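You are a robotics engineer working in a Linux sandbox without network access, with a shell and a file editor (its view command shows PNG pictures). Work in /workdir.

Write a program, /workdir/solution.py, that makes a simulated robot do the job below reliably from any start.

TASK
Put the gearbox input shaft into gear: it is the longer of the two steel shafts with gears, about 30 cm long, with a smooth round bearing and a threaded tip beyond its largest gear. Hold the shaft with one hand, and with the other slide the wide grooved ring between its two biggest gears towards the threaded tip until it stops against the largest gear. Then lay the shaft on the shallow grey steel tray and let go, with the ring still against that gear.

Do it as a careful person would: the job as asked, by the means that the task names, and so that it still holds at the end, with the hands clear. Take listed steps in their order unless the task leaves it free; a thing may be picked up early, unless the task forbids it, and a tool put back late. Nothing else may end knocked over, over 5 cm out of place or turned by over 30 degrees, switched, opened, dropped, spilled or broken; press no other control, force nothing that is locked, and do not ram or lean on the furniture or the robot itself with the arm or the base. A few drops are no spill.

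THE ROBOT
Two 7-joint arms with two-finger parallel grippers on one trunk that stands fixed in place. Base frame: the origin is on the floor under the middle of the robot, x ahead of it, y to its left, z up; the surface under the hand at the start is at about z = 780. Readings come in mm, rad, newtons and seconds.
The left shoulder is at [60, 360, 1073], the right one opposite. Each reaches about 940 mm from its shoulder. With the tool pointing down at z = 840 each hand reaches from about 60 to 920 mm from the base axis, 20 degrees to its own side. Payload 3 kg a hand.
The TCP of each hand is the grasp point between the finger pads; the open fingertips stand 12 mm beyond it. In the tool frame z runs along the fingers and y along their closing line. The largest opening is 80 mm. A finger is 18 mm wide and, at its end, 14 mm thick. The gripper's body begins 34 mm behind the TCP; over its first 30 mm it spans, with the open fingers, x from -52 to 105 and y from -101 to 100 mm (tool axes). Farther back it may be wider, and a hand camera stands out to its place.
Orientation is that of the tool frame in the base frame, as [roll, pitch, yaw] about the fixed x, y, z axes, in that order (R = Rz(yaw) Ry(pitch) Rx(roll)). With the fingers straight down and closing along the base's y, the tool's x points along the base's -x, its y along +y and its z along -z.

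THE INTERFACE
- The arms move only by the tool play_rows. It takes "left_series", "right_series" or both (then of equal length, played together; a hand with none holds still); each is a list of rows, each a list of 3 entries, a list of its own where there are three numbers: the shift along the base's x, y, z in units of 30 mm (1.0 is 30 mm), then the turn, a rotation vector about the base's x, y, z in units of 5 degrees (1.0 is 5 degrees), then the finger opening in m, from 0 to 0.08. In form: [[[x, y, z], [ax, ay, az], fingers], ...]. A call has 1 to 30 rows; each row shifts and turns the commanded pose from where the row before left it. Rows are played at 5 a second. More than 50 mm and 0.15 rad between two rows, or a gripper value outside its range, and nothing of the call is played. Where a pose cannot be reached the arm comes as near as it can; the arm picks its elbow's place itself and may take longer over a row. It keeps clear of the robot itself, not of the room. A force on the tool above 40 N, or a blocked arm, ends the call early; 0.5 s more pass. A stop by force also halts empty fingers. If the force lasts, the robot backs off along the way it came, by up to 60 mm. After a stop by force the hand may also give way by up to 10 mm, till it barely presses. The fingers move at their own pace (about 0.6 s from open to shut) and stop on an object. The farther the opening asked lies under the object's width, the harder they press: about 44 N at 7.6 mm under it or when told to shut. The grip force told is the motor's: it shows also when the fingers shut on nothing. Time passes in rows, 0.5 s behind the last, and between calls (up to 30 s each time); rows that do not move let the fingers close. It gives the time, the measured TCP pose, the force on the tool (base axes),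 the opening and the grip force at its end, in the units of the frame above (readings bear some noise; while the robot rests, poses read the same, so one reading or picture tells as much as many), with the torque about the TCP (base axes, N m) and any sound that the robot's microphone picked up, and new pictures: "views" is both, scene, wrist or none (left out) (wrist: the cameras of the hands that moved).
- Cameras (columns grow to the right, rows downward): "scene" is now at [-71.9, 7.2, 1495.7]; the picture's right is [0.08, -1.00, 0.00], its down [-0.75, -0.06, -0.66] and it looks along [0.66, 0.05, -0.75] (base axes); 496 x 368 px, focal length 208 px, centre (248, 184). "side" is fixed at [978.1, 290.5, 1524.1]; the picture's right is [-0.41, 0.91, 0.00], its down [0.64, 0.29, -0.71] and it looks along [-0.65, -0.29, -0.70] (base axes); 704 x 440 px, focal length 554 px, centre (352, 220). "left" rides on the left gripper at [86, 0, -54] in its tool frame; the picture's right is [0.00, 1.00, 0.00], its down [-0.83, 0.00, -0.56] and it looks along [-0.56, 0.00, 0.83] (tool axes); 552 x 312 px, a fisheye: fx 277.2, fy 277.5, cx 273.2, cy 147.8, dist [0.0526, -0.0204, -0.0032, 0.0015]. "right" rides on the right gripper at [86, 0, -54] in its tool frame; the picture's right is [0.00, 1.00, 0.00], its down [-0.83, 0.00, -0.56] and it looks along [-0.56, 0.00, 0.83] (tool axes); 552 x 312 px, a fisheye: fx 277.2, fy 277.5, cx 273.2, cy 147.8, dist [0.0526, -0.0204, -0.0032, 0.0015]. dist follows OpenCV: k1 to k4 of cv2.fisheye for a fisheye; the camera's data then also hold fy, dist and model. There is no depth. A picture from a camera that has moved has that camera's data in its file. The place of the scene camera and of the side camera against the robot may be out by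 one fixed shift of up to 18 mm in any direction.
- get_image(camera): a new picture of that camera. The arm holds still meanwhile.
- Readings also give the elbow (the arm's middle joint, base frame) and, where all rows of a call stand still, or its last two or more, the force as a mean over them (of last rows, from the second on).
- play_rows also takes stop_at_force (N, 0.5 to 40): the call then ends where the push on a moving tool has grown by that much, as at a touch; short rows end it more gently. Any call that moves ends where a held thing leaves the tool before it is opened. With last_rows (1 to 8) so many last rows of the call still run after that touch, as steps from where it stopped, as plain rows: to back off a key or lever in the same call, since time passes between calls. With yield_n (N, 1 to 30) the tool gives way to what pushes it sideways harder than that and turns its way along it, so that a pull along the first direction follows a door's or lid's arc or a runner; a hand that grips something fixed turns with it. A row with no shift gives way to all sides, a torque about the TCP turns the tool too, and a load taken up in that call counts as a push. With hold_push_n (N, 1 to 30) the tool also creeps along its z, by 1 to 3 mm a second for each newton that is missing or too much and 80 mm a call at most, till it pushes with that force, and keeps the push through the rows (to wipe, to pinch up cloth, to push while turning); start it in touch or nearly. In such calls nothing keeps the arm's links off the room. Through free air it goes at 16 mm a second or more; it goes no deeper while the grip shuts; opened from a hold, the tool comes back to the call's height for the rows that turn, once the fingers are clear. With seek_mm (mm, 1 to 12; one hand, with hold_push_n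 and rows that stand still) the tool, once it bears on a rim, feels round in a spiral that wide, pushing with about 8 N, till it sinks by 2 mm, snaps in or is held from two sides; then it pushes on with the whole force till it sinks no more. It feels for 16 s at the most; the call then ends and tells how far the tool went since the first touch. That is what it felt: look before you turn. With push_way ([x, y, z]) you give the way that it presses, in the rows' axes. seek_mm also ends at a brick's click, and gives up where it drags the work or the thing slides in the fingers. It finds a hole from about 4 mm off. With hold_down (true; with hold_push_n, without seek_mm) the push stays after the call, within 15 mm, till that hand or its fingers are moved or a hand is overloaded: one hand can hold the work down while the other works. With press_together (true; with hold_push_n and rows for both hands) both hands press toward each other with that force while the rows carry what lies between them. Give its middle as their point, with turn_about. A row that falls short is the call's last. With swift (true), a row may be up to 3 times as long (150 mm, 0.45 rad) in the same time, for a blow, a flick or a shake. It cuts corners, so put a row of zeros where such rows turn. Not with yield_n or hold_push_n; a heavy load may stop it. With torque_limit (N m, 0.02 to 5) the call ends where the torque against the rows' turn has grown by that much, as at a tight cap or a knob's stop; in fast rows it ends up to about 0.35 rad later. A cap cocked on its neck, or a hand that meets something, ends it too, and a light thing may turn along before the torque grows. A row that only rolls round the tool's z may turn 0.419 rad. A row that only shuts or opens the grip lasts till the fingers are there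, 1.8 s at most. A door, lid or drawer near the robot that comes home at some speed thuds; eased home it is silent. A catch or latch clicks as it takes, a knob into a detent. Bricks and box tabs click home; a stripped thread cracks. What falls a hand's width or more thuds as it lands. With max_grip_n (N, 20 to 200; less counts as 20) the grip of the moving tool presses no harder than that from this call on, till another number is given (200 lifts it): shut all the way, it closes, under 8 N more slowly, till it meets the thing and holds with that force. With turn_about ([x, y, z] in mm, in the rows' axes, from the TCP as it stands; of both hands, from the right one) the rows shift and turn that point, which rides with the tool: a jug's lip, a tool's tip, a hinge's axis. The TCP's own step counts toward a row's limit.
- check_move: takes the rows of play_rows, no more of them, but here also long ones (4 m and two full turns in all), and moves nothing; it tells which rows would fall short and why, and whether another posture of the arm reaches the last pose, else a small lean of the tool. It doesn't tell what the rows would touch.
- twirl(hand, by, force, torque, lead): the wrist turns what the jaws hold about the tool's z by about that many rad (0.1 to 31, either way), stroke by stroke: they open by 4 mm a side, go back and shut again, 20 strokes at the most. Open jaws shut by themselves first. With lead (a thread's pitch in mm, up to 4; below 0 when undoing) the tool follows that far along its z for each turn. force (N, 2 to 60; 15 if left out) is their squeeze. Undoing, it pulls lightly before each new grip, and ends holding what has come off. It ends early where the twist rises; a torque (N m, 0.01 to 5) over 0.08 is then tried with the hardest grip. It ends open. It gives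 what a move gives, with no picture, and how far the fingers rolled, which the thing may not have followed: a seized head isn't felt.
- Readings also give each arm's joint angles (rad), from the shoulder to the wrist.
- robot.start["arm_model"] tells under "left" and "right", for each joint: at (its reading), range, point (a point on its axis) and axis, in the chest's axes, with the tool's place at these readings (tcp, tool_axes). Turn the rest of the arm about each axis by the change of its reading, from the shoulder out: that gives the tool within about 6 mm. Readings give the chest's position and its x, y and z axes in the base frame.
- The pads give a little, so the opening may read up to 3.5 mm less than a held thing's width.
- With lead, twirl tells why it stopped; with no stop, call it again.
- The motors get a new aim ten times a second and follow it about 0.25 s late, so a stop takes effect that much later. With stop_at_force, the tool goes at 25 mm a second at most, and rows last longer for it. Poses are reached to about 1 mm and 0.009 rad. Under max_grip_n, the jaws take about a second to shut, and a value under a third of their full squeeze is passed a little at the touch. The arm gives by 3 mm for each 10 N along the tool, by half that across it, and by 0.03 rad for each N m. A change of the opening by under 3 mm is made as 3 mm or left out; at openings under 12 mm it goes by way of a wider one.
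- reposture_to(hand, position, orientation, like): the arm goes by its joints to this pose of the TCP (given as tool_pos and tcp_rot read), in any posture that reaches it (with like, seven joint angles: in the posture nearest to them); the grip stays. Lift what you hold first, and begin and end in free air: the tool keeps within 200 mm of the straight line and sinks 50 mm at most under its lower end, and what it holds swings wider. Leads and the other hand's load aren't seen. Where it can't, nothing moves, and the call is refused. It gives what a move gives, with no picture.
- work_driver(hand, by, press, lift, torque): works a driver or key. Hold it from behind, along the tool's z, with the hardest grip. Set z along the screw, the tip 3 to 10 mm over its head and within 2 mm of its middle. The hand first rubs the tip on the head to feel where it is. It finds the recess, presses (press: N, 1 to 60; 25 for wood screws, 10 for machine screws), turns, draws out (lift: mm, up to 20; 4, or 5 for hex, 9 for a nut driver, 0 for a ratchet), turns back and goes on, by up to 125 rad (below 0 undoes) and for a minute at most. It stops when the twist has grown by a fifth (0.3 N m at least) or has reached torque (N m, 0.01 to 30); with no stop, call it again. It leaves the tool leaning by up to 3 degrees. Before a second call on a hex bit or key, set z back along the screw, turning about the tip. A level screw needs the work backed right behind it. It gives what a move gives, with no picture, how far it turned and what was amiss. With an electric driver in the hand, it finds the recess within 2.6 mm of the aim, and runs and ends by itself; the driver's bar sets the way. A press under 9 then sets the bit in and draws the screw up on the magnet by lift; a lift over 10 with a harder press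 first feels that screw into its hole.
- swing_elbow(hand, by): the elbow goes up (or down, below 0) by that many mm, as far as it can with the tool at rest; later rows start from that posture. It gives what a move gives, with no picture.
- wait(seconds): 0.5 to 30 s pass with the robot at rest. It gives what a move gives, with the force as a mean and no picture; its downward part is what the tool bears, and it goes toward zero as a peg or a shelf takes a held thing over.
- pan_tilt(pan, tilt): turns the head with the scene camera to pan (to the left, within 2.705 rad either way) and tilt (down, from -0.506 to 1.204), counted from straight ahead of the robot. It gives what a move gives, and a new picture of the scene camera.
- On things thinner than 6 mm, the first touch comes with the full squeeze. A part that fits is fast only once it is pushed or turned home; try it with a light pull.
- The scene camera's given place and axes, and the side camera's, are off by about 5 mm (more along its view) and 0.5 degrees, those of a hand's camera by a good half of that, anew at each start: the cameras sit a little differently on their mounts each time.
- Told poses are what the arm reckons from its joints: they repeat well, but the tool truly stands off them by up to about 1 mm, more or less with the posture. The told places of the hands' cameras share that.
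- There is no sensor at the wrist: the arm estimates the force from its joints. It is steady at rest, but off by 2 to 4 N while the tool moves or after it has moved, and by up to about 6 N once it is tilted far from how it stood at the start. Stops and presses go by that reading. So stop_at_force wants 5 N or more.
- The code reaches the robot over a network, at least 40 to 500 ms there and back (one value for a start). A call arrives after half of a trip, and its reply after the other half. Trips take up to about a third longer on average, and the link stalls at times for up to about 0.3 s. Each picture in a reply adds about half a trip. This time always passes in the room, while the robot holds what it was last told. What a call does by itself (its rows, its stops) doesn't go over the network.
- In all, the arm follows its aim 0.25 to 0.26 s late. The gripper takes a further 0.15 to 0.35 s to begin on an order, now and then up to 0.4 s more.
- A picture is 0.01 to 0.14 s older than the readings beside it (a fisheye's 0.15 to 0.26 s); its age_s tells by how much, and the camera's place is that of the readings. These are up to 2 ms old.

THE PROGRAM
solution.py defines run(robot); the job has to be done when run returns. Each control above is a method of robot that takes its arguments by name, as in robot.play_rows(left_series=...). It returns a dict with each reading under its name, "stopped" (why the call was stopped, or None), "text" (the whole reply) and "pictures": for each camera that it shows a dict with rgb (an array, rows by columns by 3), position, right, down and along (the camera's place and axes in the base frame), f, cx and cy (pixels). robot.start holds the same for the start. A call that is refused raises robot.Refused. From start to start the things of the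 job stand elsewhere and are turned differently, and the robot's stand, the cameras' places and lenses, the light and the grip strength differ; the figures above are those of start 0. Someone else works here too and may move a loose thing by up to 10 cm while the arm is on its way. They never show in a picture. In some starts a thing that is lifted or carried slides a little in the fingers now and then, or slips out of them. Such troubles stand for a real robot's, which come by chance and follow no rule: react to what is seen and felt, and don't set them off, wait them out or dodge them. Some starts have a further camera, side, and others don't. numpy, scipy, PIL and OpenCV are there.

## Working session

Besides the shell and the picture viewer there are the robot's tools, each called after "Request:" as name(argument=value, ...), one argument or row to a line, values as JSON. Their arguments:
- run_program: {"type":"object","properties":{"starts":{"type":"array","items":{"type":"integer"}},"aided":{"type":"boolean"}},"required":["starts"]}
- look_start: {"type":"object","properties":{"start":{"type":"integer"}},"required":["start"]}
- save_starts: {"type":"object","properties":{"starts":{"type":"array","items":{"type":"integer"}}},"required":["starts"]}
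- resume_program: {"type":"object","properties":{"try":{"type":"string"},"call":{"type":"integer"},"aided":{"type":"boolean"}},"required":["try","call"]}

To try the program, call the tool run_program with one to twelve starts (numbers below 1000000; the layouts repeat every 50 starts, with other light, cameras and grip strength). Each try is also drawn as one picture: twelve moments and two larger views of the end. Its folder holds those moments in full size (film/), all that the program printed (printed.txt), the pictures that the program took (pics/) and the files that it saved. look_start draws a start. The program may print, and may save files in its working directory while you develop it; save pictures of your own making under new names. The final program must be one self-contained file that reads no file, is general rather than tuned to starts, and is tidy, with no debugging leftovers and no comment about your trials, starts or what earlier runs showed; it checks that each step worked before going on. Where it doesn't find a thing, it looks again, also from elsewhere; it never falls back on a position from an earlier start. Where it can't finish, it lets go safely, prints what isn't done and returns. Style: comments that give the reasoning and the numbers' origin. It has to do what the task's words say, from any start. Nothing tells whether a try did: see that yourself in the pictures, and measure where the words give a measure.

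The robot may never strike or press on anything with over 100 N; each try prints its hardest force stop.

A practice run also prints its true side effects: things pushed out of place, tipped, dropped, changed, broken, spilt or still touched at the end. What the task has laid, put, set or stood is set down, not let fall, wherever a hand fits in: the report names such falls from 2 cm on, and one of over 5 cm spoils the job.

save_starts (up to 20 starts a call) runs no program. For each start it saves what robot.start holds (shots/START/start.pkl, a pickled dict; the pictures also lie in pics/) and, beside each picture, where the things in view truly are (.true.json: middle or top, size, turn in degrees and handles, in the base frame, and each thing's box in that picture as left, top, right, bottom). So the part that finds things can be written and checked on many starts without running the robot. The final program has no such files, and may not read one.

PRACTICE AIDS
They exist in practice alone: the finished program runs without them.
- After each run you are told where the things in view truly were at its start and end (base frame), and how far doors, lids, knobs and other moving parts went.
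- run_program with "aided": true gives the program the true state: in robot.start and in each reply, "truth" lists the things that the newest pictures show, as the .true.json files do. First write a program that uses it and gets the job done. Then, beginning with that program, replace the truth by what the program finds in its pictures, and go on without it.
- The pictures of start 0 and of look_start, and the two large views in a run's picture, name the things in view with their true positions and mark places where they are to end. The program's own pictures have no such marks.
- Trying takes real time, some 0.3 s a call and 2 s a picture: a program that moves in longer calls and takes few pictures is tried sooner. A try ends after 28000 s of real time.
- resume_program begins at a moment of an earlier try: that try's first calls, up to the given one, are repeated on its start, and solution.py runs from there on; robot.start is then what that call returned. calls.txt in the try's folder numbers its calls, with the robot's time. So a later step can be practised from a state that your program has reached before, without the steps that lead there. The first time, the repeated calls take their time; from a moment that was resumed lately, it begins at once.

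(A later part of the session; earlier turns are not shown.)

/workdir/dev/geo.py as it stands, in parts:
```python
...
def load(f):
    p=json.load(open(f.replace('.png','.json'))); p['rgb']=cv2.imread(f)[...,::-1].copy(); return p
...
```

```bash
cd /workdir; ls; ls dev runs; cat dev/lib0.py; cat dev/e6.py
```

```text
dev
my
pics
runs
shots
solution.py
start0
dev:
e1.py
e2.py
e3.py
e4.py
e5.py
e6.py
geo.py
lib0.py
sheet.py

runs:
003_start0
004_start0
005_start0
006_start0
007_start0
008_start0
009_start0
010_start1
010_start10
010_start11
010_start12
010_start2
010_start3
010_start4
010_start5
010_start6
010_start7
010_start8
010_start9
import numpy as np, pickle, time
from scipy.spatial.transform import Rotation as Rot
DOWN=np.diag([-1.,1.,-1.])
def Rz(a): return Rot.from_euler('z',a,degrees=True).as_matrix()
def Ry(a): return Rot.from_euler('y',a,degrees=True).as_matrix()
def Rx(a): return Rot.from_euler('x',a,degrees=True).as_matrix()
CAM_P=np.array([86.,0,-54]); CAM_R=np.array([[0,1,0],[-0.827,0,-0.5625],[-0.5625,0,0.827]]).T
class B:
    def __init__(s,robot):
        s.r=robot; s.last=robot.start; s.open={h:(0.08 if robot.start[h+'_grasp_force']<5 else 0.0) for h in('left','right')}; s.log=[]; s.cmd={h:s.pose(h) for h in ('left','right')}; s.truth=robot.start.get('truth')
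    def note(s,res,tag=''):
        s.last=res
        if res.get('truth'): s.truth=res['truth']
        s.log.append((tag,res)); return res
    def pose(s,h): return np.array(s.last[h+'_tool_pos']),Rot.from_euler('xyz',s.last[h+'_tcp_rot']).as_matrix()
    def rows(s,h,p,R,step=40,turn=0.12,op=None,n=None):
        p0,R0=s.cmd[h]; d=np.array(p)-p0; rv=Rot.from_matrix(R@R0.T).as_rotvec()
        n=n or max(1,int(np.ceil(max(np.linalg.norm(d)/step,np.linalg.norm(rv)/turn))))
        if op is not None: s.open[h]=op
        return [[(d/n/30).tolist(),(np.degrees(rv)/n/5).tolist(),s.open[h]] for _ in range(n)]
    def move(s,h,p,R=None,step=40,turn=0.12,op=None,still=1,tag='',**k):
        if R is None: R=s.cmd[h][1]
        rows=s.rows(h,p,R,step,turn,op)+[[[0,0,0],[0,0,0],s.open[h]]]*still
        for i in range(0,len(rows),30):
            kk=dict(k)
            if i+30<len(rows): kk.pop('views',None)
            res=s.note(s.r.play_rows(**{h+'_series':rows[i:i+30]},**kk),tag)
            if res['stopped']: break
        p1,R1=s.pose(h)
        s.cmd[h]=(p1,R1) if res['stopped'] or 'out of reach' in res['text'] else (np.array(p,float),R)
        print(tag,h,'t',res['time_s'],'err',np.round(p1-p,1),round(np.degrees(Rot.from_matrix(R1@R.T).magnitude()),2),'F',res[h+'_wrist_force'],'T',res[h+'_ft_torque'],'w',res[h+'_gripper_width'],res[h+'_grasp_force'],res['stopped'],extra(res))
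        return res
    def grip(s,h,op,n=3,tag='grip',**k):
        s.open[h]=op
        res=s.note(s.r.play_rows(**{h+'_series':[[[0,0,0],[0,0,0],op]]*n},**k),tag)
        print(tag,h,'t',res['time_s'],res[h+'_tool_pos'],'F',res[h+'_wrist_force'],'T',res[h+'_ft_torque'],'w',res[h+'_gripper_width'],res[h+'_grasp_force'],res['stopped'],extra(res))
        return res
    def pic(s,cam,tag=''):
        res=s.r.get_image(camera=cam)
        s.log.append((tag,res))
        if res.get('truth'): s.truth=res['truth']
        return res
    def thing(s,name):
        t=s.truth
        if isinstance(t,dict): t=t['things']
        return [a for a in t if a['name']==name][0]
    def save(s,f='log.pkl'): pickle.dump(s.log,open(f,'wb'))
def tcp_for_cam(cam_pos,R): return np.array(cam_pos)-R@CAM_P
def look_pose(target,dist,R):
    along=R@CAM_R[:,2]
    return tcp_for_cam(np.array(target)-along*dist,R)
def shaft_truth(b):
    sl=b.thing('synchro sleeve'); g=np.array(b.thing('spacer collar')['centre']) if any(t['name']=='spacer collar' for t in b.truth) else None
    a=np.array(sl['axis']); a/=np.linalg.norm(a)
    return np.array(sl['centre'])-a*sl['now'],a,sl['now']
def frame(a,lean=0,roll=0,flip=False):
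    # tool x along the shaft (towards the tip), z down across it; lean>0: the hand's body leans to the tip
    x=a/np.linalg.norm(a); z=np.array([0,0,-1.]); z=z-(z@x)*x; z/=np.linalg.norm(z); y=np.cross(z,x)
    R=np.c_[x,y,z]@Rx(roll)@Ry(-lean)
    return R@Rz(180) if flip else R

def extra(res):
    return [l for l in res['text'].split('\n') if not l.startswith(('time_s','left_','right_','chest','head pan','left joints','right joints','truth'))]
def tool(psi,tilt=0): return Rz(psi)@Ry(tilt)@DOWN
def go(b,h,p,psi,tilt=0,step=40,turn=7,tag='',op=None,**k):
    """yaw-unwrapped move"""
    p0=b.cmd[h][0]; psi0,t0=b.ang[h]; p=np.array(p,float)
    n=max(1,int(np.ceil(max(np.linalg.norm(p-p0)/step,np.hypot(psi-psi0,tilt-t0)/turn))))
    if op is not None: b.open[h]=op
    rows=[]; Rp=b.cmd[h][1]
    for i in range(1,n+1):
        f=i/n; R=tool(psi0+f*(psi-psi0),t0+f*(tilt-t0))
        rows.append([((p-p0)/n/30).tolist(),(np.degrees(Rot.from_matrix(R@Rp.T).as_rotvec())/5).tolist(),b.open[h]]); Rp=R
    rows+=[[[0,0,0],[0,0,0],b.open[h]]]*k.pop('still',2)
    for i in range(0,len(rows),30):
        kk=dict(k)
        if i+30<len(rows): kk.pop('views',None)
        res=b.note(b.r.play_rows(**{h+'_series':rows[i:i+30]},**kk),tag)
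        bad=res['stopped'] or 'out of reach' in res['text']
        if bad: break
    p1,R1=b.pose(h)
    b.cmd[h]=(p1,R1) if bad else (p,Rp); b.ang[h]=(psi,tilt)
    print(tag,h,'t',res['time_s'],'err',np.round(p1-p,1),round(np.degrees(Rot.from_matrix(R1@Rp.T).magnitude()),2),'F',res[h+'_wrist_force'],'T',res[h+'_ft_torque'],'w',res[h+'_gripper_width'],res[h+'_grasp_force'],'j7',res[h+'_joint angles'][6],extra(res))
    return res
def state(b,tag=''):
    out=[]
    for n in('synchro sleeve','steel parts tray'):
        try:
            t=b.thing(n); out.append((t['centre'],t.get('axis',t.get('yaw')),t.get('now')))
        except Exception: out.append(None)
    print('   TRUTH',tag,out)
def wrap(a): return (a+180)%360-180
def run(robot):
    b=B(robot); b.ang={'left':(0,0),'right':(0,0)}
    state(b); L,Rr='left','right'
    tray=b.thing('steel parts tray')
    go(b,L,[480,250,1150],0,20,tag='surveyL',views='wrist')
    go(b,Rr,[480,-250,1150],0,20,tag='surveyR',views='both'); state(b)
    c,a,now=shaft_truth(b); psi=wrap(np.degrees(np.arctan2(-a[1],-a[0])))
    go(b,Rr,look_pose(c-a*30,260,tool(psi+90,20)),psi+90,20,tag='lookR',views='wrist'); state(b)
    go(b,Rr,[400,-480,1100],90,0,tag='park')
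    go(b,L,look_pose(c-a*30,260,tool(psi-90,10)),psi-90,10,tag='lookL',views='wrist'); state(b)
    go(b,L,look_pose(c-a*10,260,tool(psi,20)),psi,20,tag='lookL2',views='wrist'); state(b)
    for k in range(3):
        c,a,now=shaft_truth(b); psi=wrap(np.degrees(np.arctan2(-a[1],-a[0]))); tilt=np.degrees(np.arcsin(a[2])); R=tool(psi,tilt); up=-R[:,2]
        go(b,L,c-a*27+up*90,psi,tilt,tag='over',views='both'); state(b)
        if np.linalg.norm(shaft_truth(b)[0]-c)<2: break
    go(b,L,c-a*27+up*10,psi,tilt,step=5,tag='gear',stop_at_force=12)
    r=b.grip(L,0.0,n=5); p,_=b.pose(L); y=R[:,1]; c=c+y*((p-c)@y)
    b.grip(L,0.08,n=5)
    go(b,L,c-a*27+up*42,psi,tilt,step=10,tag='up')
    go(b,L,c-a*3+up*42,psi,tilt,step=10,tag='across',views='both'); state(b)
    go(b,L,c-a*3+up*6.5,psi,tilt,step=3,tag='ring',stop_at_force=15)
    b.grip(L,0.0,n=5)
    p=b.cmd[L][0]
    go(b,L,p+[0,0,15],psi,0,step=4,turn=2,tag='lift',views='both'); state(b)
    W=np.array([p[0]+70,-90,p[2]+15])
    go(b,L,W,-80,0,step=15,turn=4,tag='work',views='both'); state(b)
    a=tool(-80)[:,0]; c=W+[0,0,-6.5]+a*3
    go(b,Rr,c-a*165+[0,0,100],100,0,tag='Rover',views='wrist',op=0.06); state(b)
    go(b,Rr,c-a*165+[0,0,-3],100,0,step=8,tag='Rdown',stop_at_force=12)
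    b.grip(Rr,0.0,n=5,views='both'); state(b)
    for d in (12,16):
        r=go(b,L,W+a*d,-80,0,step=1.5,tag='slide',views='both'); print('    R',r['right_tool_pos'],r['right_wrist_force']); state(b)
    r=go(b,L,W+a*5,-80,0,step=2,tag='relax'); print('    R',r['right_tool_pos'],r['right_wrist_force'])
    b.grip(Rr,0.08,n=5)
    go(b,Rr,c-a*165+[0,0,120],100,0,step=20,tag='Rup',views='both'); state(b)
    go(b,Rr,[520,-250,1100],90,-10,tag='Rlook',views='both'); state(b)
    for k in range(3):
        tray=b.thing('steel parts tray'); T=np.array(tray['centre'])
        tpsi=-20-(-20-tray['yaw'])%180
        a=tool(tpsi)[:,0]; P=T+a*(14+2); P[2]=W[2]+25
        if k==0: go(b,L,W+[0,0,25],-80,0,step=8,tag='raise')
        go(b,L,P,tpsi,0,step=15,turn=4,tag='carry',views='both'); state(b)
        if k==0: go(b,Rr,[T[0]-30,T[1]-370,1050],90,-10,tag='Rlook2',views='both'); state(b)
        if np.linalg.norm(np.array(b.thing('steel parts tray')['centre'])-T)<2: break
    go(b,L,[P[0],P[1],820],tpsi,0,step=3,tag='lower',stop_at_force=15,views='both'); state(b)
    for k in range(6):
        if b.last['left_wrist_force'][2]>-4: break
        go(b,L,b.cmd[L][0]-[0,0,2],tpsi,0,tag='settle')
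    b.grip(L,0.08,n=5,views='both'); state(b)
    go(b,L,b.cmd[L][0]+[0,0,70],tpsi,0,step=6,tag='off',views='both'); state(b)
    go(b,Rr,[450,-300,1100],90,0,tag='Raway')
    c,a,now=shaft_truth(b); q=tpsi+90 if tpsi<-90 else tpsi-90
    go(b,L,look_pose(c-a*10,230,tool(q,30)),q,30,tag='final',views='both'); state(b)
    b.save()
```

```bash
cd /workdir; cat dev/geo.py; cat dev/sheet.py; for s in 6 11; do echo == $s; cut -c1-260 runs/010_start$s/printed.txt | head -70; done
```

```text
import numpy as np, cv2, json, pickle
def project(p,P):
    d=np.asarray(P,float)-np.asarray(p['position']); x=d@np.asarray(p['right']); y=d@np.asarray(p['down']); z=d@np.asarray(p['along'])
    if p.get('model')=='fisheye':
        r=np.hypot(x,y)+1e-9; th=np.arctan2(r,z); k=p['dist']; t2=th*th
        td=th*(1+t2*(k[0]+t2*(k[1]+t2*(k[2]+t2*k[3]))))
        return np.stack([p['cx']+p['f']*td*x/r,p['cy']+p['fy']*td*y/r],-1)
    return np.stack([p['cx']+p['f']*x/z,p['cy']+p.get('fy',p['f'])*y/z],-1)
def load(f):
    p=json.load(open(f.replace('.png','.json'))); p['rgb']=cv2.imread(f)[...,::-1].copy(); return p
def sample(p,P,img=None,interp=cv2.INTER_CUBIC):
    uv=project(p,P).astype(np.float32)
    return cv2.remap(p['rgb'] if img is None else img,uv[...,0],uv[...,1],interp)
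def silh(p,c,a,S,Rr):
    e=np.asarray(p['position'])-c; e=e-(e@a)*a; D=np.linalg.norm(e); e/=D; n=np.cross(a,e)
    s,r=np.meshgrid(S,Rr)
    co=np.abs(r)/D; si=np.sqrt(1-co**2)
    return c+s[...,None]*a+(np.abs(r)*co)[...,None]*e+(r*si)[...,None]*n
import pickle,cv2,numpy as np,sys
L=pickle.load(open(sys.argv[1]+'/log.pkl','rb')); tags=sys.argv[2].split(','); cams=sys.argv[3].split(',') if len(sys.argv)>3 else ['left','right']
ims=[]
for t,r in L:
    for c,p in r.get('pictures',{}).items():
        if c in cams and (tags==['all'] or t in tags):
            im=cv2.resize(p['rgb'][...,::-1].copy(),(552,312)); cv2.putText(im,f'{t} {c}',(4,16),0,0.55,(0,255,255),1); ims.append(im)
while len(ims)%3: ims.append(ims[0]*0)
cv2.imwrite('my/z.png',np.vstack([np.hstack(ims[i:i+3]) for i in range(0,len(ims),3)]))
== 6
   TRUTH  [([496.0, -203.0, 820.0], [-0.99, 0.02, 0.12], 0.0), ([679.0, 161.0, 794.0], 59.0, None)]
surveyL left t 2.0 err [-0.3 -0.1  0.1] 0.15 F [0.0, 1.0, 0.9] T [0.1, -0.03, -0.1] w 80.0 0.0 j7 0.213 []
surveyR right t 4.0 err [0.1 0.  0.2] 0.32 F [-0.4, -1.3, -1.9] T [0.17, 0.0, 0.11] w 80.0 0.0 j7 0.194 []
   TRUTH  [([496.0, -203.0, 820.0], [-0.99, 0.02, 0.12], 0.0), ([679.0, 161.0, 794.0], 59.0, None)]
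lookR right t 7.9 err [0.1 0.7 0.4] 0.24 F [0.1, -0.3, -0.3] T [-0.18, -0.02, 0.15] w 80.0 0.0 j7 -0.913 []
   TRUTH  [([496.0, -203.0, 820.0], [-0.99, 0.02, 0.12], 0.0), ([679.0, 161.0, 794.0], 59.0, None)]
park right t 10.9 err [-1.1  1.2  0.7] 0.28 F [-0.1, -0.3, -1.1] T [0.0, 0.03, 0.09] w 80.0 0.0 j7 -1.723 []
lookL left t 14.9 err [-0.9 -0.3 -0.9] 0.1 F [-0.3, 1.1, 1.4] T [-0.12, -0.01, -0.14] w 80.0 0.0 j7 -0.569 []
   TRUTH  [([496.0, -203.0, 820.0], [-0.99, 0.02, 0.12], 0.0), ([679.0, 161.0, 794.0], 59.0, None)]
lookL2 left t 18.8 err [-0.9 -0.8 -0.4] 0.09 F [0.3, 1.8, 2.4] T [0.07, 0.05, -0.07] w 80.0 0.0 j7 0.833 []
   TRUTH  [([496.0, -203.0, 820.0], [-0.99, 0.02, 0.12], 0.0), ([679.0, 161.0, 794.0], 59.0, None)]
over left t 20.6 err [-1.  -1.  -0.3] 0.23 F [-0.7, 0.5, 0.8] T [0.07, 0.01, 0.08] w 80.0 0.0 j7 0.843 []
   TRUTH  [([496.0, -203.0, 820.0], [-0.99, 0.02, 0.12], 0.0), ([679.0, 161.0, 794.0], 59.0, None)]
gear left t 25.2 err [-1.4 -0.9 -0.7] 0.22 F [1.4, 3.2, 2.3] T [-0.28, 0.23, 0.09] w 80.0 0.1 j7 0.846 []
grip left t 27.3 [522.6, -204.1, 825.9] F [1.3, 4.6, 2.2] T [-0.1, 0.08, 0.13] w 63.6 39.7 None []
grip left t 29.4 [522.6, -204.7, 825.8] F [1.9, 2.2, 2.6] T [-0.16, 0.25, 0.06] w 79.6 0.0 None []
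up left t 31.3 err [-1.6 -1.3 -1. ] 0.04 F [-0.9, 1.7, 0.4] T [0.06, -0.09, -0.13] w 79.6 0.0 j7 0.843 []
across left t 33.0 err [-1.3 -0.8 -1.2] 0.04 F [-1.1, 1.7, -2.6] T [-0.01, 0.05, -0.09] w 79.6 0.1 j7 0.866 []
   TRUTH  [([496.0, -203.0, 820.0], [-0.99, 0.02, 0.12], 0.0), ([679.0, 161.0, 794.0], 59.0, None)]
ring left t 35.8 err [ 0.7 -0.2 13.5] 0.13 F [-0.6, 3.5, 1.2] T [-0.01, 0.02, -0.09] w 79.8 0.8 j7 0.867 ["stopped in row 10 (left hand): the force on the tool changed by as much as was asked; the commanded pose now lies on the row's line, as far along as the 
grip left t 37.9 [500.8, -204.1, 842.2] F [1.8, 5.5, 3.4] T [0.07, 0.15, -0.12] w 76.4 39.2 None []
lift left t 39.8 err [ 3.1 -4.4 19. ] 1.03 F [0.1, 2.6, 7.5] T [-0.1, 0.27, -0.11] w 0.0 31.5 j7 0.927 ['stops so far: 1, the hardest at 40 N', 'stopped in row 6 (left hand): the force on the tool passed its limit at 40 N (the readings are from after the stop)
   TRUTH  [([496.0, -211.0, 821.0], [-0.99, -0.01, 0.12], 0.0), ([679.0, 161.0, 794.0], 59.0, None)]
work left t 45.1 err [-1.2  0.9 -3.8] 0.41 F [-1.2, 0.0, 1.0] T [0.06, -0.22, 0.08] w 0.0 31.0 j7 -0.501 ['stops so far: 1, the hardest at 40 N']
   TRUTH  [([505.0, -170.0, 820.0], [-0.98, 0.14, 0.12], 0.0), ([679.0, 161.0, 794.0], 59.0, None)]
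Rover right t 48.2 err [-0.7  1.1 -0.3] 0.3 F [-1.4, -1.0, -0.6] T [0.18, -0.11, 0.1] w 60.0 0.0 j7 -1.559 ['stops so far: 1, the hardest at 40 N']
   TRUTH  [([505.0, -170.0, 820.0], [-0.98, 0.14, 0.12], 0.0), ([679.0, 161.0, 794.0], 59.0, None)]
Rdown right t 53.5 err [-0.3  1.2  0.5] 0.3 F [-0.6, -0.2, 0.6] T [0.07, -0.12, 0.33] w 60.0 0.0 j7 -1.581 ['stops so far: 1, the hardest at 40 N']
grip right t 55.8 [598.2, -248.3, 845.6] F [-0.6, -0.3, 0.4] T [0.09, -0.12, 0.33] w 0.0 29.1 None ['stops so far: 1, the hardest at 40 N']
   TRUTH  [([505.0, -170.0, 820.0], [-0.98, 0.14, 0.12], 0.0), ([679.0, 161.0, 794.0], 59.0, None)]
slide left t 58.9 err [-0.8  0.5 -4.1] 0.41 F [2.0, -1.6, 0.9] T [0.32, -0.01, -0.02] w 0.0 31.0 j7 -0.51 ['stops so far: 1, the hardest at 40 N']
    R [598.2, -248.3, 845.7] [-0.7, -0.1, 0.6]
   TRUTH  [([505.0, -170.0, 820.0], [-0.98, 0.14, 0.12], 0.0), ([679.0, 161.0, 794.0], 59.0, None)]
slide left t 60.7 err [-0.6  0.8 -4.2] 0.41 F [-0.3, -0.9, 1.3] T [0.29, -0.12, -0.07] w 0.0 31.2 j7 -0.513 ['stops so far: 1, the hardest at 40 N']
    R [598.2, -248.3, 845.6] [-0.5, -0.2, 0.5]
   TRUTH  [([505.0, -170.0, 820.0], [-0.98, 0.14, 0.12], 0.0), ([679.0, 161.0, 794.0], 59.0, None)]
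relax left t 63.2 err [-0.9  0.3 -4.2] 0.41 F [0.1, 2.2, 0.9] T [-0.03, 0.23, 0.04] w 0.0 31.1 j7 -0.504 ['stops so far: 1, the hardest at 40 N']
    R [598.2, -248.3, 845.6] [-0.6, 0.1, 0.5]
grip right t 65.5 [598.2, -248.3, 845.6] F [-0.5, -0.1, 0.5] T [0.02, -0.12, 0.31] w 80.0 0.1 None ['stops so far: 1, the hardest at 40 N']
Rup right t 68.0 err [-0.6  0.7  0.4] 0.26 F [-0.1, -2.5, -1.6] T [0.38, 0.06, 0.07] w 80.0 0.0 j7 -1.552 ['stops so far: 1, the hardest at 40 N']
   TRUTH  [([505.0, -170.0, 820.0], [-0.98, 0.14, 0.12], 0.0), ([679.0, 161.0, 794.0], 59.0, None)]
Rlook right t 70.1 err [-0.5  1.1  0.9] 0.24 F [-1.6, -1.8, -0.8] T [0.27, -0.1, 0.01] w 80.0 0.1 j7 -1.456 ['stops so far: 1, the hardest at 40 N']
   TRUTH  [([505.0, -170.0, 820.0], [-0.98, 0.14, 0.12], 0.0), ([679.0, 161.0, 794.0], 59.0, None)]
raise left t 72.1 err [-0.4  0.8 -3.9] 0.41 F [-0.3, -0.7, 0.3] T [0.11, 0.02, -0.02] w 0.0 31.2 j7 -0.51 ['stops so far: 1, the hardest at 40 N']
carry left t 77.2 err [-1.3  0.2 -4.2] 0.39 F [1.2, 1.9, 1.2] T [-0.14, 0.11, 0.06] w 0.0 30.7 j7 -1.628 ['stops so far: 1, the hardest at 40 N']
   TRUTH  [([505.0, -170.0, 820.0], [-0.98, 0.14, 0.12], 0.0), ([679.0, 161.0, 794.0], 59.0, None)]
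Rlook2 right t 79.3 err [-0.4  1.6  1.1] 0.24 F [-1.8, 0.4, -1.3] T [-0.09, -0.17, 0.07] w 80.0 0.2 j7 -1.464 ['stops so far: 1, the hardest at 40 N']
   TRUTH  [([505.0, -170.0, 820.0], [-0.98, 0.14, 0.12], 0.0), ([679.0, 161.0, 794.0], 59.0, None)]
lower left t 84.6 err [-1.4  0.4  0.3] 0.37 F [-5.2, 3.5, 12.1] T [-0.09, 0.01, 0.2] w 0.0 30.5 j7 -1.6 ['stops so far: 1, the hardest at 40 N']
   TRUTH  [([505.0, -170.0, 820.0], [-0.98, 0.14, 0.12], 0.0), ([762.0, 159.0, 794.0], 60.0, None)]
grip left t 87.9 [685.7, 175.0, 820.4] F [-0.7, 2.2, 1.8] T [-0.09, -0.02, 0.18] w 79.8 0.1 None ['stops so far: 1, the hardest at 40 N']
   TRUTH  [([505.0, -170.0, 820.0], [-0.98, 0.14, 0.12], 0.0), ([762.0, 159.0, 794.0], 60.0, None)]
off left t 91.5 err [-1.7  0.7 -4.9] 0.28 F [-0.4, 0.4, 0.3] T [0.1, -0.12, -0.15] w 79.8 0.1 j7 -1.634 ['stops so far: 1, the hardest at 40 N']
   TRUTH  [([505.0, -170.0, 820.0], [-0.98, 0.14, 0.12], 0.0), ([762.0, 159.0, 794.0], 60.0, None)]
Raway right t 94.0 err [-0.4  0.9  0.5] 0.43 F [-1.1, -0.7, 0.3] T [0.04, -0.06, 0.08] w 80.0 0.0 j7 -1.377 ['stops so far: 1, the hardest at 40 N']
final left t 98.2 err [ 17.1  52.8 -14.6] 13.46 F [-0.5, 1.4, -1.4] T [0.02, 0.05, -0.09] w 79.8 0.1 j7 0.051 ['left hand out of reach, approached as far as the arm can: row 13 (row 13: the arm is stretched; short by 26.0 mm and 0.105 rad)', 'stops so far: 1, 
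   TRUTH  [([505.0, -170.0, 820.0], [-0.98, 0.14, 0.12], 0.0), ([762.0, 159.0, 794.0], 60.0, None)]
== 11
   TRUTH  [([446.0, -203.0, 820.0], [-0.99, 0.02, 0.12], 0.0), ([565.0, 160.0, 794.0], 47.0, None)]
surveyL left t 2.3 err [-0.5 -0.1 -0.2] 0.25 F [-2.6, -1.1, -0.5] T [0.02, -0.36, -0.22] w 80.0 0.1 j7 0.211 []
surveyR right t 4.3 err [-0.2 -0.5  0.1] 0.18 F [-0.4, -1.3, 1.3] T [0.13, -0.22, -0.02] w 80.0 0.1 j7 0.197 []
   TRUTH  [([446.0, -203.0, 820.0], [-0.99, 0.02, 0.12], 0.0), ([565.0, 160.0, 794.0], 47.0, None)]
lookR right t 8.0 err [0.1 0.8 0.3] 0.24 F [0.8, -0.8, -0.2] T [0.12, -0.02, -0.08] w 80.0 0.0 j7 -0.894 []
   TRUTH  [([446.0, -203.0, 820.0], [-0.99, 0.02, 0.12], 0.0), ([565.0, 160.0, 794.0], 47.0, None)]
park right t 10.6 err [-0.2  0.2  1. ] 0.14 F [1.2, -1.3, 0.0] T [0.23, 0.06, -0.08] w 80.0 0.0 j7 -1.709 []
lookL left t 14.4 err [-1.  -0.9 -0.9] 0.22 F [-2.4, -0.3, -0.7] T [0.03, -0.18, -0.26] w 80.0 0.1 j7 -0.492 []
   TRUTH  [([446.0, -203.0, 820.0], [-0.99, 0.02, 0.12], 0.0), ([565.0, 160.0, 794.0], 47.0, None)]
lookL2 left t 18.0 err [-1.1 -0.8 -0.9] 0.16 F [-1.0, 0.9, -0.1] T [-0.24, 0.0, -0.07] w 80.0 0.0 j7 0.871 []
   TRUTH  [([446.0, -203.0, 820.0], [-0.99, 0.02, 0.12], 0.0), ([565.0, 160.0, 794.0], 47.0, None)]
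over left t 19.7 err [-1.4 -0.8 -0.5] 0.25 F [-1.9, -1.8, 1.1] T [0.14, -0.14, -0.11] w 80.0 0.1 j7 0.899 []
   TRUTH  [([446.0, -203.0, 820.0], [-0.99, 0.02, 0.12], 0.0), ([565.0, 160.0, 794.0], 47.0, None)]
gear left t 24.1 err [-1.8 -1.  -1.1] 0.25 F [-2.0, -2.2, -0.9] T [0.22, -0.07, -0.16] w 80.0 0.1 j7 0.904 []
grip left t 26.1 [472.2, -204.0, 825.3] F [-2.1, 0.4, -0.5] T [0.21, 0.12, -0.28] w 63.6 40.6 None []
grip left t 28.1 [472.1, -204.5, 825.4] F [-2.2, -1.9, -1.2] T [0.25, -0.1, -0.14] w 79.6 0.0 None []
up left t 29.9 err [-1.5 -1.2 -1.4] 0.22 F [-0.4, 0.0, -1.5] T [-0.03, 0.01, -0.28] w 79.6 0.1 j7 0.901 []
across left t 31.5 err [-1.1 -0.4 -1.1] 0.22 F [-2.6, -1.8, -1.2] T [0.21, -0.19, -0.31] w 79.6 0.1 j7 0.925 []
   TRUTH  [([446.0, -203.0, 820.0], [-0.99, 0.02, 0.12], 0.0), ([565.0, 160.0, 794.0], 47.0, None)]
ring left t 34.3 err [-1.1  0.5  8.4] 0.23 F [-1.5, 0.8, -1.4] T [-0.13, -0.07, -0.18] w 79.8 0.8 j7 0.929 ["stopped in row 11 (left hand): the force on the tool changed by as much as was asked; the commanded pose now lies on the row's line, as far along as th
grip left t 36.3 [449.3, -203.4, 836.1] F [-1.2, 2.7, 0.6] T [-0.05, 0.04, -0.15] w 78.8 41.0 None []
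lift left t 38.1 err [ 0.4 -0.9  1.2] 0.4 F [-2.1, 0.1, -16.4] T [-0.01, -0.31, 0.02] w 78.8 40.4 j7 1.012 []
   TRUTH  [([447.0, -204.0, 834.0], [-0.97, 0.02, 0.22], 0.1), ([565.0, 160.0, 794.0], 47.0, None)]
work left t 43.2 err [ 0.7 -0.4  1.3] 0.26 F [-1.6, -3.0, -16.3] T [0.12, -0.29, -0.01] w 78.8 40.7 j7 -0.436 []
   TRUTH  [([519.0, -89.0, 833.0], [-0.17, 0.96, 0.22], 0.1), ([565.0, 160.0, 794.0], 47.0, None)]
Rover right t 45.8 err [-0.   0.5  1.1] 0.31 F [0.8, -0.3, 0.7] T [0.01, 0.03, -0.08] w 60.0 0.1 j7 -1.518 []
   TRUTH  [([519.0, -89.0, 833.0], [-0.17, 0.96, 0.22], 0.1), ([565.0, 160.0, 794.0], 47.0, None)]
Rdown right t 51.0 err [-0.1  0.2  2. ] 0.34 F [-0.1, -1.2, 0.3] T [-0.02, -0.04, -0.03] w 60.0 0.1 j7 -1.557 []
grip right t 53.2 [546.5, -249.4, 841.6] F [0.0, -1.0, 0.1] T [0.05, -0.03, -0.02] w 0.0 32.0 None []
   TRUTH  [([519.0, -89.0, 833.0], [-0.17, 0.96, 0.22], 0.1), ([565.0, 160.0, 794.0], 47.0, None)]
slide left t 56.1 err [ 1.4 -0.7  0.8] 0.17 F [0.3, -1.6, -17.0] T [-0.07, 0.13, -0.07] w 78.8 40.8 j7 -0.449 []
    R [546.5, -249.4, 841.6] [0.0, -0.9, 0.1]
   TRUTH  [([518.0, -78.0, 833.0], [-0.17, 0.96, 0.21], 0.1), ([565.0, 160.0, 794.0], 47.0, None)]
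slide left t 57.8 err [ 0.7 -0.3  0.6] 0.36 F [-0.5, -1.7, -16.1] T [0.08, -0.06, 0.0] w 78.8 40.4 j7 -0.449 []
    R [546.5, -249.4, 841.6] [0.0, -0.9, 0.1]
   TRUTH  [([516.0, -73.0, 832.0], [-0.17, 0.96, 0.21], 0.1), ([565.0, 160.0, 794.0], 47.0, None)]
relax left t 60.0 err [ 0.5 -0.6  0.9] 0.26 F [-0.5, -0.6, -15.7] T [-0.16, -0.11, 0.09] w 78.8 41.4 j7 -0.438 []
    R [546.5, -249.4, 841.6] [0.1, -0.9, 0.0]
grip right t 62.4 [546.7, -249.3, 841.1] F [0.0, -0.8, -0.1] T [0.07, -0.1, 0.05] w 79.6 0.1 None []
Rup right t 64.8 err [-0.1  0.4  1.7] 0.37 F [1.4, -0.6, -0.9] T [0.07, 0.15, 0.01] w 79.6 0.0 j7 -1.515 []
   TRUTH  [([518.0, -84.0, 832.0], [-0.17, 0.96, 0.21], 0.1), ([565.0, 160.0, 794.0], 47.0, None)]
Rlook right t 66.7 err [0.  0.5 1.3] 0.26 F [1.3, 0.1, -0.5] T [-0.08, 0.15, 0.08] w 79.6 0.1 j7 -1.445 []
   TRUTH  [([518.0, -84.0, 832.0], [-0.17, 0.96, 0.21], 0.1), ([565.0, 160.0, 794.0], 47.0, None)]
raise left t 68.6 err [ 0.8 -0.5  0.5] 0.29 F [-0.3, -1.3, -18.9] T [-0.06, -0.05, -0.08] w 78.8 40.9 j7 -0.449 []
carry left t 72.3 err [ -7.2 -40.8   1.8] 8.19 F [-1.2, -1.7, -0.4] T [0.16, -0.11, -0.23] w 0.0 31.6 j7 -1.576 ['stopped in row 16 (left hand): the held thing left the tool; the commanded pose is now the measured one']
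   TRUTH  [([571.0, 118.0, 822.0], [0.54, 0.84, 0.0], -0.1), ([564.0, 159.0, 794.0], 47.0, None)]
Rlook2 right t 73.8 err [-0.2  0.4  0.9] 0.26 F [-0.4, -0.6, 0.2] T [0.09, -0.12, 0.03] w 79.6 0.0 j7 -1.414 []
   TRUTH  [([571.0, 118.0, 822.0], [0.54, 0.84, 0.0], -0.1), ([564.0, 159.0, 794.0], 47.0, None)]
lower left t 75.6 err [ -6.2 -37.3  53.8] 0.71 F [-4.5, -2.0, 3.2] T [0.13, -0.41, -0.2] w 0.0 31.7 j7 -1.709 ["stopped in row 6 (left hand): the force on the tool changed by as much as was asked; the commanded pose now lies on the row's line, as far along as 
   TRUTH  [([571.0, 117.0, 823.0], [0.54, 0.84, 0.01], -0.0), ([564.0, 158.0, 794.0], 47.0, None)]
grip left t 77.9 [568.9, 133.6, 872.2] F [-2.6, -1.8, -0.3] T [0.09, -0.27, -0.24] w 80.0 0.2 None []
   TRUTH  [([573.0, 116.0, 823.0], [0.56, 0.83, 0.02], -0.0), ([566.0, 157.0, 794.0], 46.0, None)]
off left t 81.4 err [-1.1 -1.  -2. ] 0.7 F [-1.9, -1.1, -1.0] T [-0.06, -0.19, -0.22] w 80.0 0.1 j7 -1.777 []
   TRUTH  [([573.0, 116.0, 823.0], [0.56, 0.83, 0.02], -0.0), ([566.0, 157.0, 794.0], 46.0, None)]
Raway right t 83.2 err [-0.1  0.3  0.7] 0.29 F [0.3, 0.7, -0.6] T [-0.11, 0.02, -0.05] w 79.6 0.1 j7 -1.372 []
final left t 87.0 err [-1.1 -0.8 -2.2] 0.65 F [-2.3, 1.0, -1.0] T [-0.12, 0.05, -0.27] w 80.0 0.0 j7 -0.11 []
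   TRUTH  [([573.0, 116.0, 823.0], [0.56, 0.83, 0.02], -0.0), ([566.0, 157.0, 794.0], 46.0, None)]
```

```bash
cd /workdir; cat dev/e3.py | head -60; cut -c1-330 runs/005_start0/printed.txt | head -50; python3 - <<'E'
import pickle,json,glob
for s in range(40):
    t=json.load(open(glob.glob(f'shots/{s}/pics/*scene.true.json')[0]))
    t=t['things'] if isinstance(t,dict) else t
    d={a['name']:a for a in t}
    sl=d.get('synchro sleeve',{}).get('centre'); tr=d.get('steel parts tray',{})
    print(s,sl,tr.get('centre'),tr.get('yaw'),[round(tr['centre'][0]-sl[0]+446),round(tr['centre'][1]-sl[1]-153)] if sl and tr else None, end=' | ')
    if s%2: print()
E
```

```text
def run(robot):
    b=B(robot)
    c,a,now=shaft_truth(b)
    RR=frame(a,lean=25); pr=c+a*71
    b.move('right',pr-RR[:,2]*80,RR,op=0.06,tag='over')
    b.move('right',pr,RR,step=10,tag='down',stop_at_force=15,still=3)
    b.grip('right',0.0,n=6,views='wrist')
    b.move('right',pr+[0,0,6],RR,step=2,tag='lift',still=5)
    b.pic('side'); c,a,now=shaft_truth(b); print(c,a,now)
    h='left'
    b.move(h,[600,50,1000],Rz(-90)@DOWN,tag='turn')
    R=frame(a,lean=-5,flip=True); p=c+a*-28-R[:,2]*8
    b.move(h,p-R[:,2]*80+[30,0,0],R,tag='over'); print(b.last['left_joint angles'])
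    b.move(h,p-R[:,2]*50,R,tag='over')
    b.move(h,p,R,step=10,tag='down',stop_at_force=15,still=3)
    b.pic('side');b.pic('scene')
    b.grip(h,0.071,n=5,views='wrist')
    for i in range(1,26):
        r=b.move(h,p+a*i,R,tag='push%d'%i,still=3)
        print('    R',r['right_tool_pos'],r['right_wrist_force'])
        if i>6:
            b.pic('scene')
            try: print('    ',b.thing('synchro sleeve')['now'])
            except Exception as e: print('    none')
        if r['stopped'] or -np.array(r['left_wrist_force'])@a>32: break
    b.pic('left');b.pic('right');b.pic('side')
    b.save()
over right t 2.5 err [-0.2 -0.1  0.4] 0.25 F [0.5, -0.8, -0.2] T [0.18, 0.16, -0.01] w 60.0 0.1 None []
down right t 7.0 err [ 0.1 -0.4  0.9] 0.21 F [0.0, -0.8, 2.2] T [0.03, 0.24, 0.02] w 60.0 0.0 None []
grip right t 9.4 [375.5, -151.0, 829.5] F [-0.5, 0.5, 1.8] T [0.0, 0.28, -0.05] w 26.4 44.8 None []
lift right t 11.9 err [-0.1 -0.6 -0.9] 0.34 F [2.1, 0.4, -12.3] T [-0.02, 0.34, 0.06] w 26.4 43.7 None []
[ 446. -153.  823.] [-0.9899505  0.019999   0.139993 ] -0.0
turn left t 16.0 err [-0.9 -0.2 -0.5] 0.25 F [-0.3, -0.1, -0.7] T [-0.01, -0.13, 0.05] w 80.0 0.1 None []
over left t 19.8 err [-1.   0.1 -1.3] 0.17 F [0.9, 1.6, 0.7] T [-0.12, -0.09, 0.14] w 80.0 0.0 None []
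[0.374, 0.806, 0.578, 1.417, -0.26, 1.189, -2.211]
over left t 21.2 err [-1.1  0.  -0.2] 0.22 F [0.1, 0.9, 0.1] T [-0.05, -0.26, 0.03] w 80.0 0.0 None []
down left t 24.5 err [-1.1 -0.6  0. ] 0.17 F [0.7, 0.8, 0.0] T [0.01, -0.15, 0.07] w 80.0 0.1 None []
grip left t 27.1 [474.5, -154.3, 826.8] F [0.8, 0.8, -0.1] T [0.01, -0.13, 0.07] w 71.1 0.0 None []
push1 left t 28.8 err [-1.1 -0.7 -0. ] 0.17 F [0.8, 0.7, 0.1] T [0.11, -0.18, 0.13] w 71.1 0.1 None []
    R [375.1, -151.2, 833.7] [-0.8, -0.6, -10.5]
push2 left t 30.4 err [-1.  -0.  -0.6] 0.17 F [0.9, 0.9, 0.2] T [0.08, -0.17, 0.12] w 71.1 0.1 None []
    R [375.1, -151.2, 833.7] [-0.8, -0.6, -10.6]
push3 left t 31.9 err [-0.9 -0.3 -0.4] 0.17 F [1.0, 1.0, -0.4] T [0.18, -0.22, 0.18] w 71.1 0.0 None []
    R [375.1, -151.2, 833.7] [-0.9, -0.6, -10.5]
push4 left t 33.5 err [-0.9 -0.3 -0.7] 0.17 F [0.9, 0.5, -0.3] T [0.17, -0.19, 0.12] w 71.1 0.2 None []
    R [375.1, -151.2, 833.7] [-0.7, -0.6, -10.6]
push5 left t 35.1 err [-0.9 -0.2 -1. ] 0.17 F [0.6, 1.1, -0.3] T [0.03, -0.11, 0.04] w 71.1 0.1 None []
    R [375.1, -151.2, 833.7] [-0.8, -0.7, -10.5]
push6 left t 36.6 err [-1.2 -1.  -0.9] 0.17 F [0.5, 0.8, -0.5] T [0.16, 0.04, -0.09] w 71.1 0.0 None []
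    R [375.1, -151.3, 833.7] [-0.5, -0.4, -10.8]
push7 left t 38.2 err [-1.4 -1.  -0.1] 0.17 F [0.6, 0.6, -1.4] T [0.17, -0.07, -0.02] w 71.1 0.1 None []
    R [375.1, -151.2, 833.7] [-0.7, -0.4, -10.5]
     -0.0
push8 left t 40.1 err [-1.4 -0.6 -0.9] 0.22 F [1.0, 0.4, -1.5] T [0.02, -0.14, 0.17] w 71.1 0.0 None []
    R [375.1, -151.2, 833.7] [-0.9, 0.4, -11.4]
     0.0
push9 left t 42.0 err [-0.6 -0.7 -0.9] 0.18 F [3.2, 0.5, -1.9] T [0.0, -0.2, 0.09] w 71.1 0.1 None []
    R [375.1, -151.3, 833.6] [-1.3, 0.1, -11.5]
     0.0
push10 left t 43.9 err [-0.3 -0.4 -0.8] 0.17 F [4.6, 0.6, -1.5] T [-0.03, -0.13, -0.11] w 71.1 0.1 None []
    R [374.6, -151.2, 833.5] [-3.7, -0.2, -10.9]
     0.1
push11 left t 45.9 err [ 0.6 -0.2 -0.9] 0.08 F [6.2, 0.6, -1.7] T [-0.03, -0.16, -0.13] w 71.1 0.0 None []
    R [374.6, -151.2, 833.5] [-3.9, -0.2, -11.0]
     0.1
push12 left t 47.8 err [ 1.3 -0.  -0.6] 0.17 F [7.4, 0.8, -1.4] T [-0.13, -0.08, 0.11] w 71.1 0.0 None []
    R [374.2, -151.2, 833.4] [-4.4, -0.4, -10.4]
     0.1
push13 left t 49.8 err [ 1.9 -0.1 -0.5] 0.28 F [8.8, 0.7, -2.1] T [-0.01, -0.38, 0.01] w 71.1 0.1 None []
    R [373.9, -151.2, 833.2] [-6.6, -0.8, -9.6]
     0.2
push14 left t 51.8 err [ 2.9  0.2 -0.1] 0.28 F [9.7, 1.0, -2.1] T [0.01, -0.35, 0.01] w 71.1 0.1 None []
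    R [373.9, -151.2, 833.2] [-6.9, -0.9, -9.7]
     0.2
push15 left t 53.7 err [ 3.6  0.3 -0.5] 0.39 F [11.4, 0.7, -2.0] T [-0.14, -0.3, -0.33] w 71.1 0.1 None []
    R [373.6, -151.3, 833.2] [-8.2, -0.6, -9.3]
     0.2
0 [446.0, -152.0, 820.0] [521.0, 307.0, 794.0] -79.0 [521, 306] | 1 [546.0, -153.0, 820.0] [631.0, 258.0, 794.0] 93.0 [531, 258] | 
2 [496.0, -152.0, 820.0] [568.0, 162.0, 794.0] -47.0 [518, 161] | 3 [446.0, -153.0, 820.0] [575.0, 233.0, 794.0] -112.0 [575, 233] | 
4 [546.0, -153.0, 820.0] [654.0, 254.0, 794.0] 172.0 [554, 254] | 5 [496.0, -202.0, 820.0] [622.0, 264.0, 794.0] -180.0 [572, 313] | 
6 [496.0, -203.0, 820.0] [679.0, 161.0, 794.0] 59.0 [629, 211] | 7 [446.0, -103.0, 820.0] [567.0, 262.0, 794.0] -99.0 [567, 212] | 
8 [496.0, -153.0, 820.0] [577.0, 191.0, 794.0] 23.0 [527, 191] | 9 [546.0, -202.0, 820.0] [735.0, 189.0, 794.0] -107.0 [635, 238] | 
10 [496.0, -103.0, 820.0] [571.0, 287.0, 794.0] 27.0 [521, 237] | 11 [446.0, -203.0, 820.0] [565.0, 160.0, 794.0] 47.0 [565, 210] | 
12 [496.0, -203.0, 820.0] [667.0, 165.0, 794.0] -36.0 [617, 215] | 13 [446.0, -153.0, 820.0] [503.0, 229.0, 794.0] -88.0 [503, 229] | 
14 [496.0, -153.0, 820.0] [667.0, 263.0, 794.0] -17.0 [617, 263] | 15 [446.0, -103.0, 820.0] [637.0, 331.0, 794.0] -101.0 [637, 281] | 
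16 [496.0, -103.0, 820.0] [658.0, 314.0, 794.0] -69.0 [608, 264] | 17 [446.0, -152.0, 820.0] [521.0, 249.0, 794.0] -133.0 [521, 248] | 
18 [446.0, -152.0, 820.0] [523.0, 275.0, 794.0] -129.0 [523, 274] | 19 [546.0, -103.0, 820.0] [610.0, 329.0, 794.0] 16.0 [510, 279] | 
20 [496.0, -103.0, 820.0] [697.0, 317.0, 794.0] -94.0 [647, 267] | 21 [496.0, -203.0, 820.0] [701.0, 208.0, 794.0] 140.0 [651, 258] | 
22 [496.0, -202.0, 820.0] [654.0, 195.0, 794.0] -78.0 [604, 244] | 23 [496.0, -203.0, 820.0] [615.0, 194.0, 794.0] -21.0 [565, 244] | 
24 [496.0, -102.0, 820.0] [598.0, 191.0, 794.0] 106.0 [548, 140] | 25 [496.0, -153.0, 820.0] [564.0, 248.0, 794.0] -126.0 [514, 248] | 
26 [496.0, -153.0, 820.0] [576.0, 236.0, 794.0] -116.0 [526, 236] | 27 [446.0, -153.0, 820.0] [648.0, 210.0, 794.0] 39.0 [648, 210] | 
28 [496.0, -202.0, 820.0] [582.0, 225.0, 794.0] -96.0 [532, 274] | 29 [546.0, -203.0, 820.0] [651.0, 233.0, 794.0] -103.0 [551, 283] | 
30 [496.0, -102.0, 820.0] [613.0, 354.0, 794.0] 84.0 [563, 303] | 31 [496.0, -152.0, 820.0] [696.0, 300.0, 794.0] 2.0 [646, 299] | 
32 [446.0, -152.0, 820.0] [531.0, 153.0, 794.0] -87.0 [531, 152] | 33 [546.0, -153.0, 820.0] [630.0, 233.0, 794.0] 108.0 [530, 233] | 
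34 [546.0, -103.0, 820.0] [630.0, 301.0, 794.0] 41.0 [530, 251] | 35 [496.0, -203.0, 820.0] [658.0, 184.0, 794.0] -152.0 [608, 234] | 
36 [496.0, -153.0, 820.0] [591.0, 148.0, 794.0] 116.0 [541, 148] | 37 [446.0, -103.0, 820.0] [648.0, 289.0, 794.0] 147.0 [648, 239] | 
38 [546.0, -202.0, 820.0] [693.0, 208.0, 794.0] 116.0 [593, 257] | 39 [496.0, -102.0, 820.0] [656.0, 277.0, 794.0] -77.0 [606, 226] | 
```

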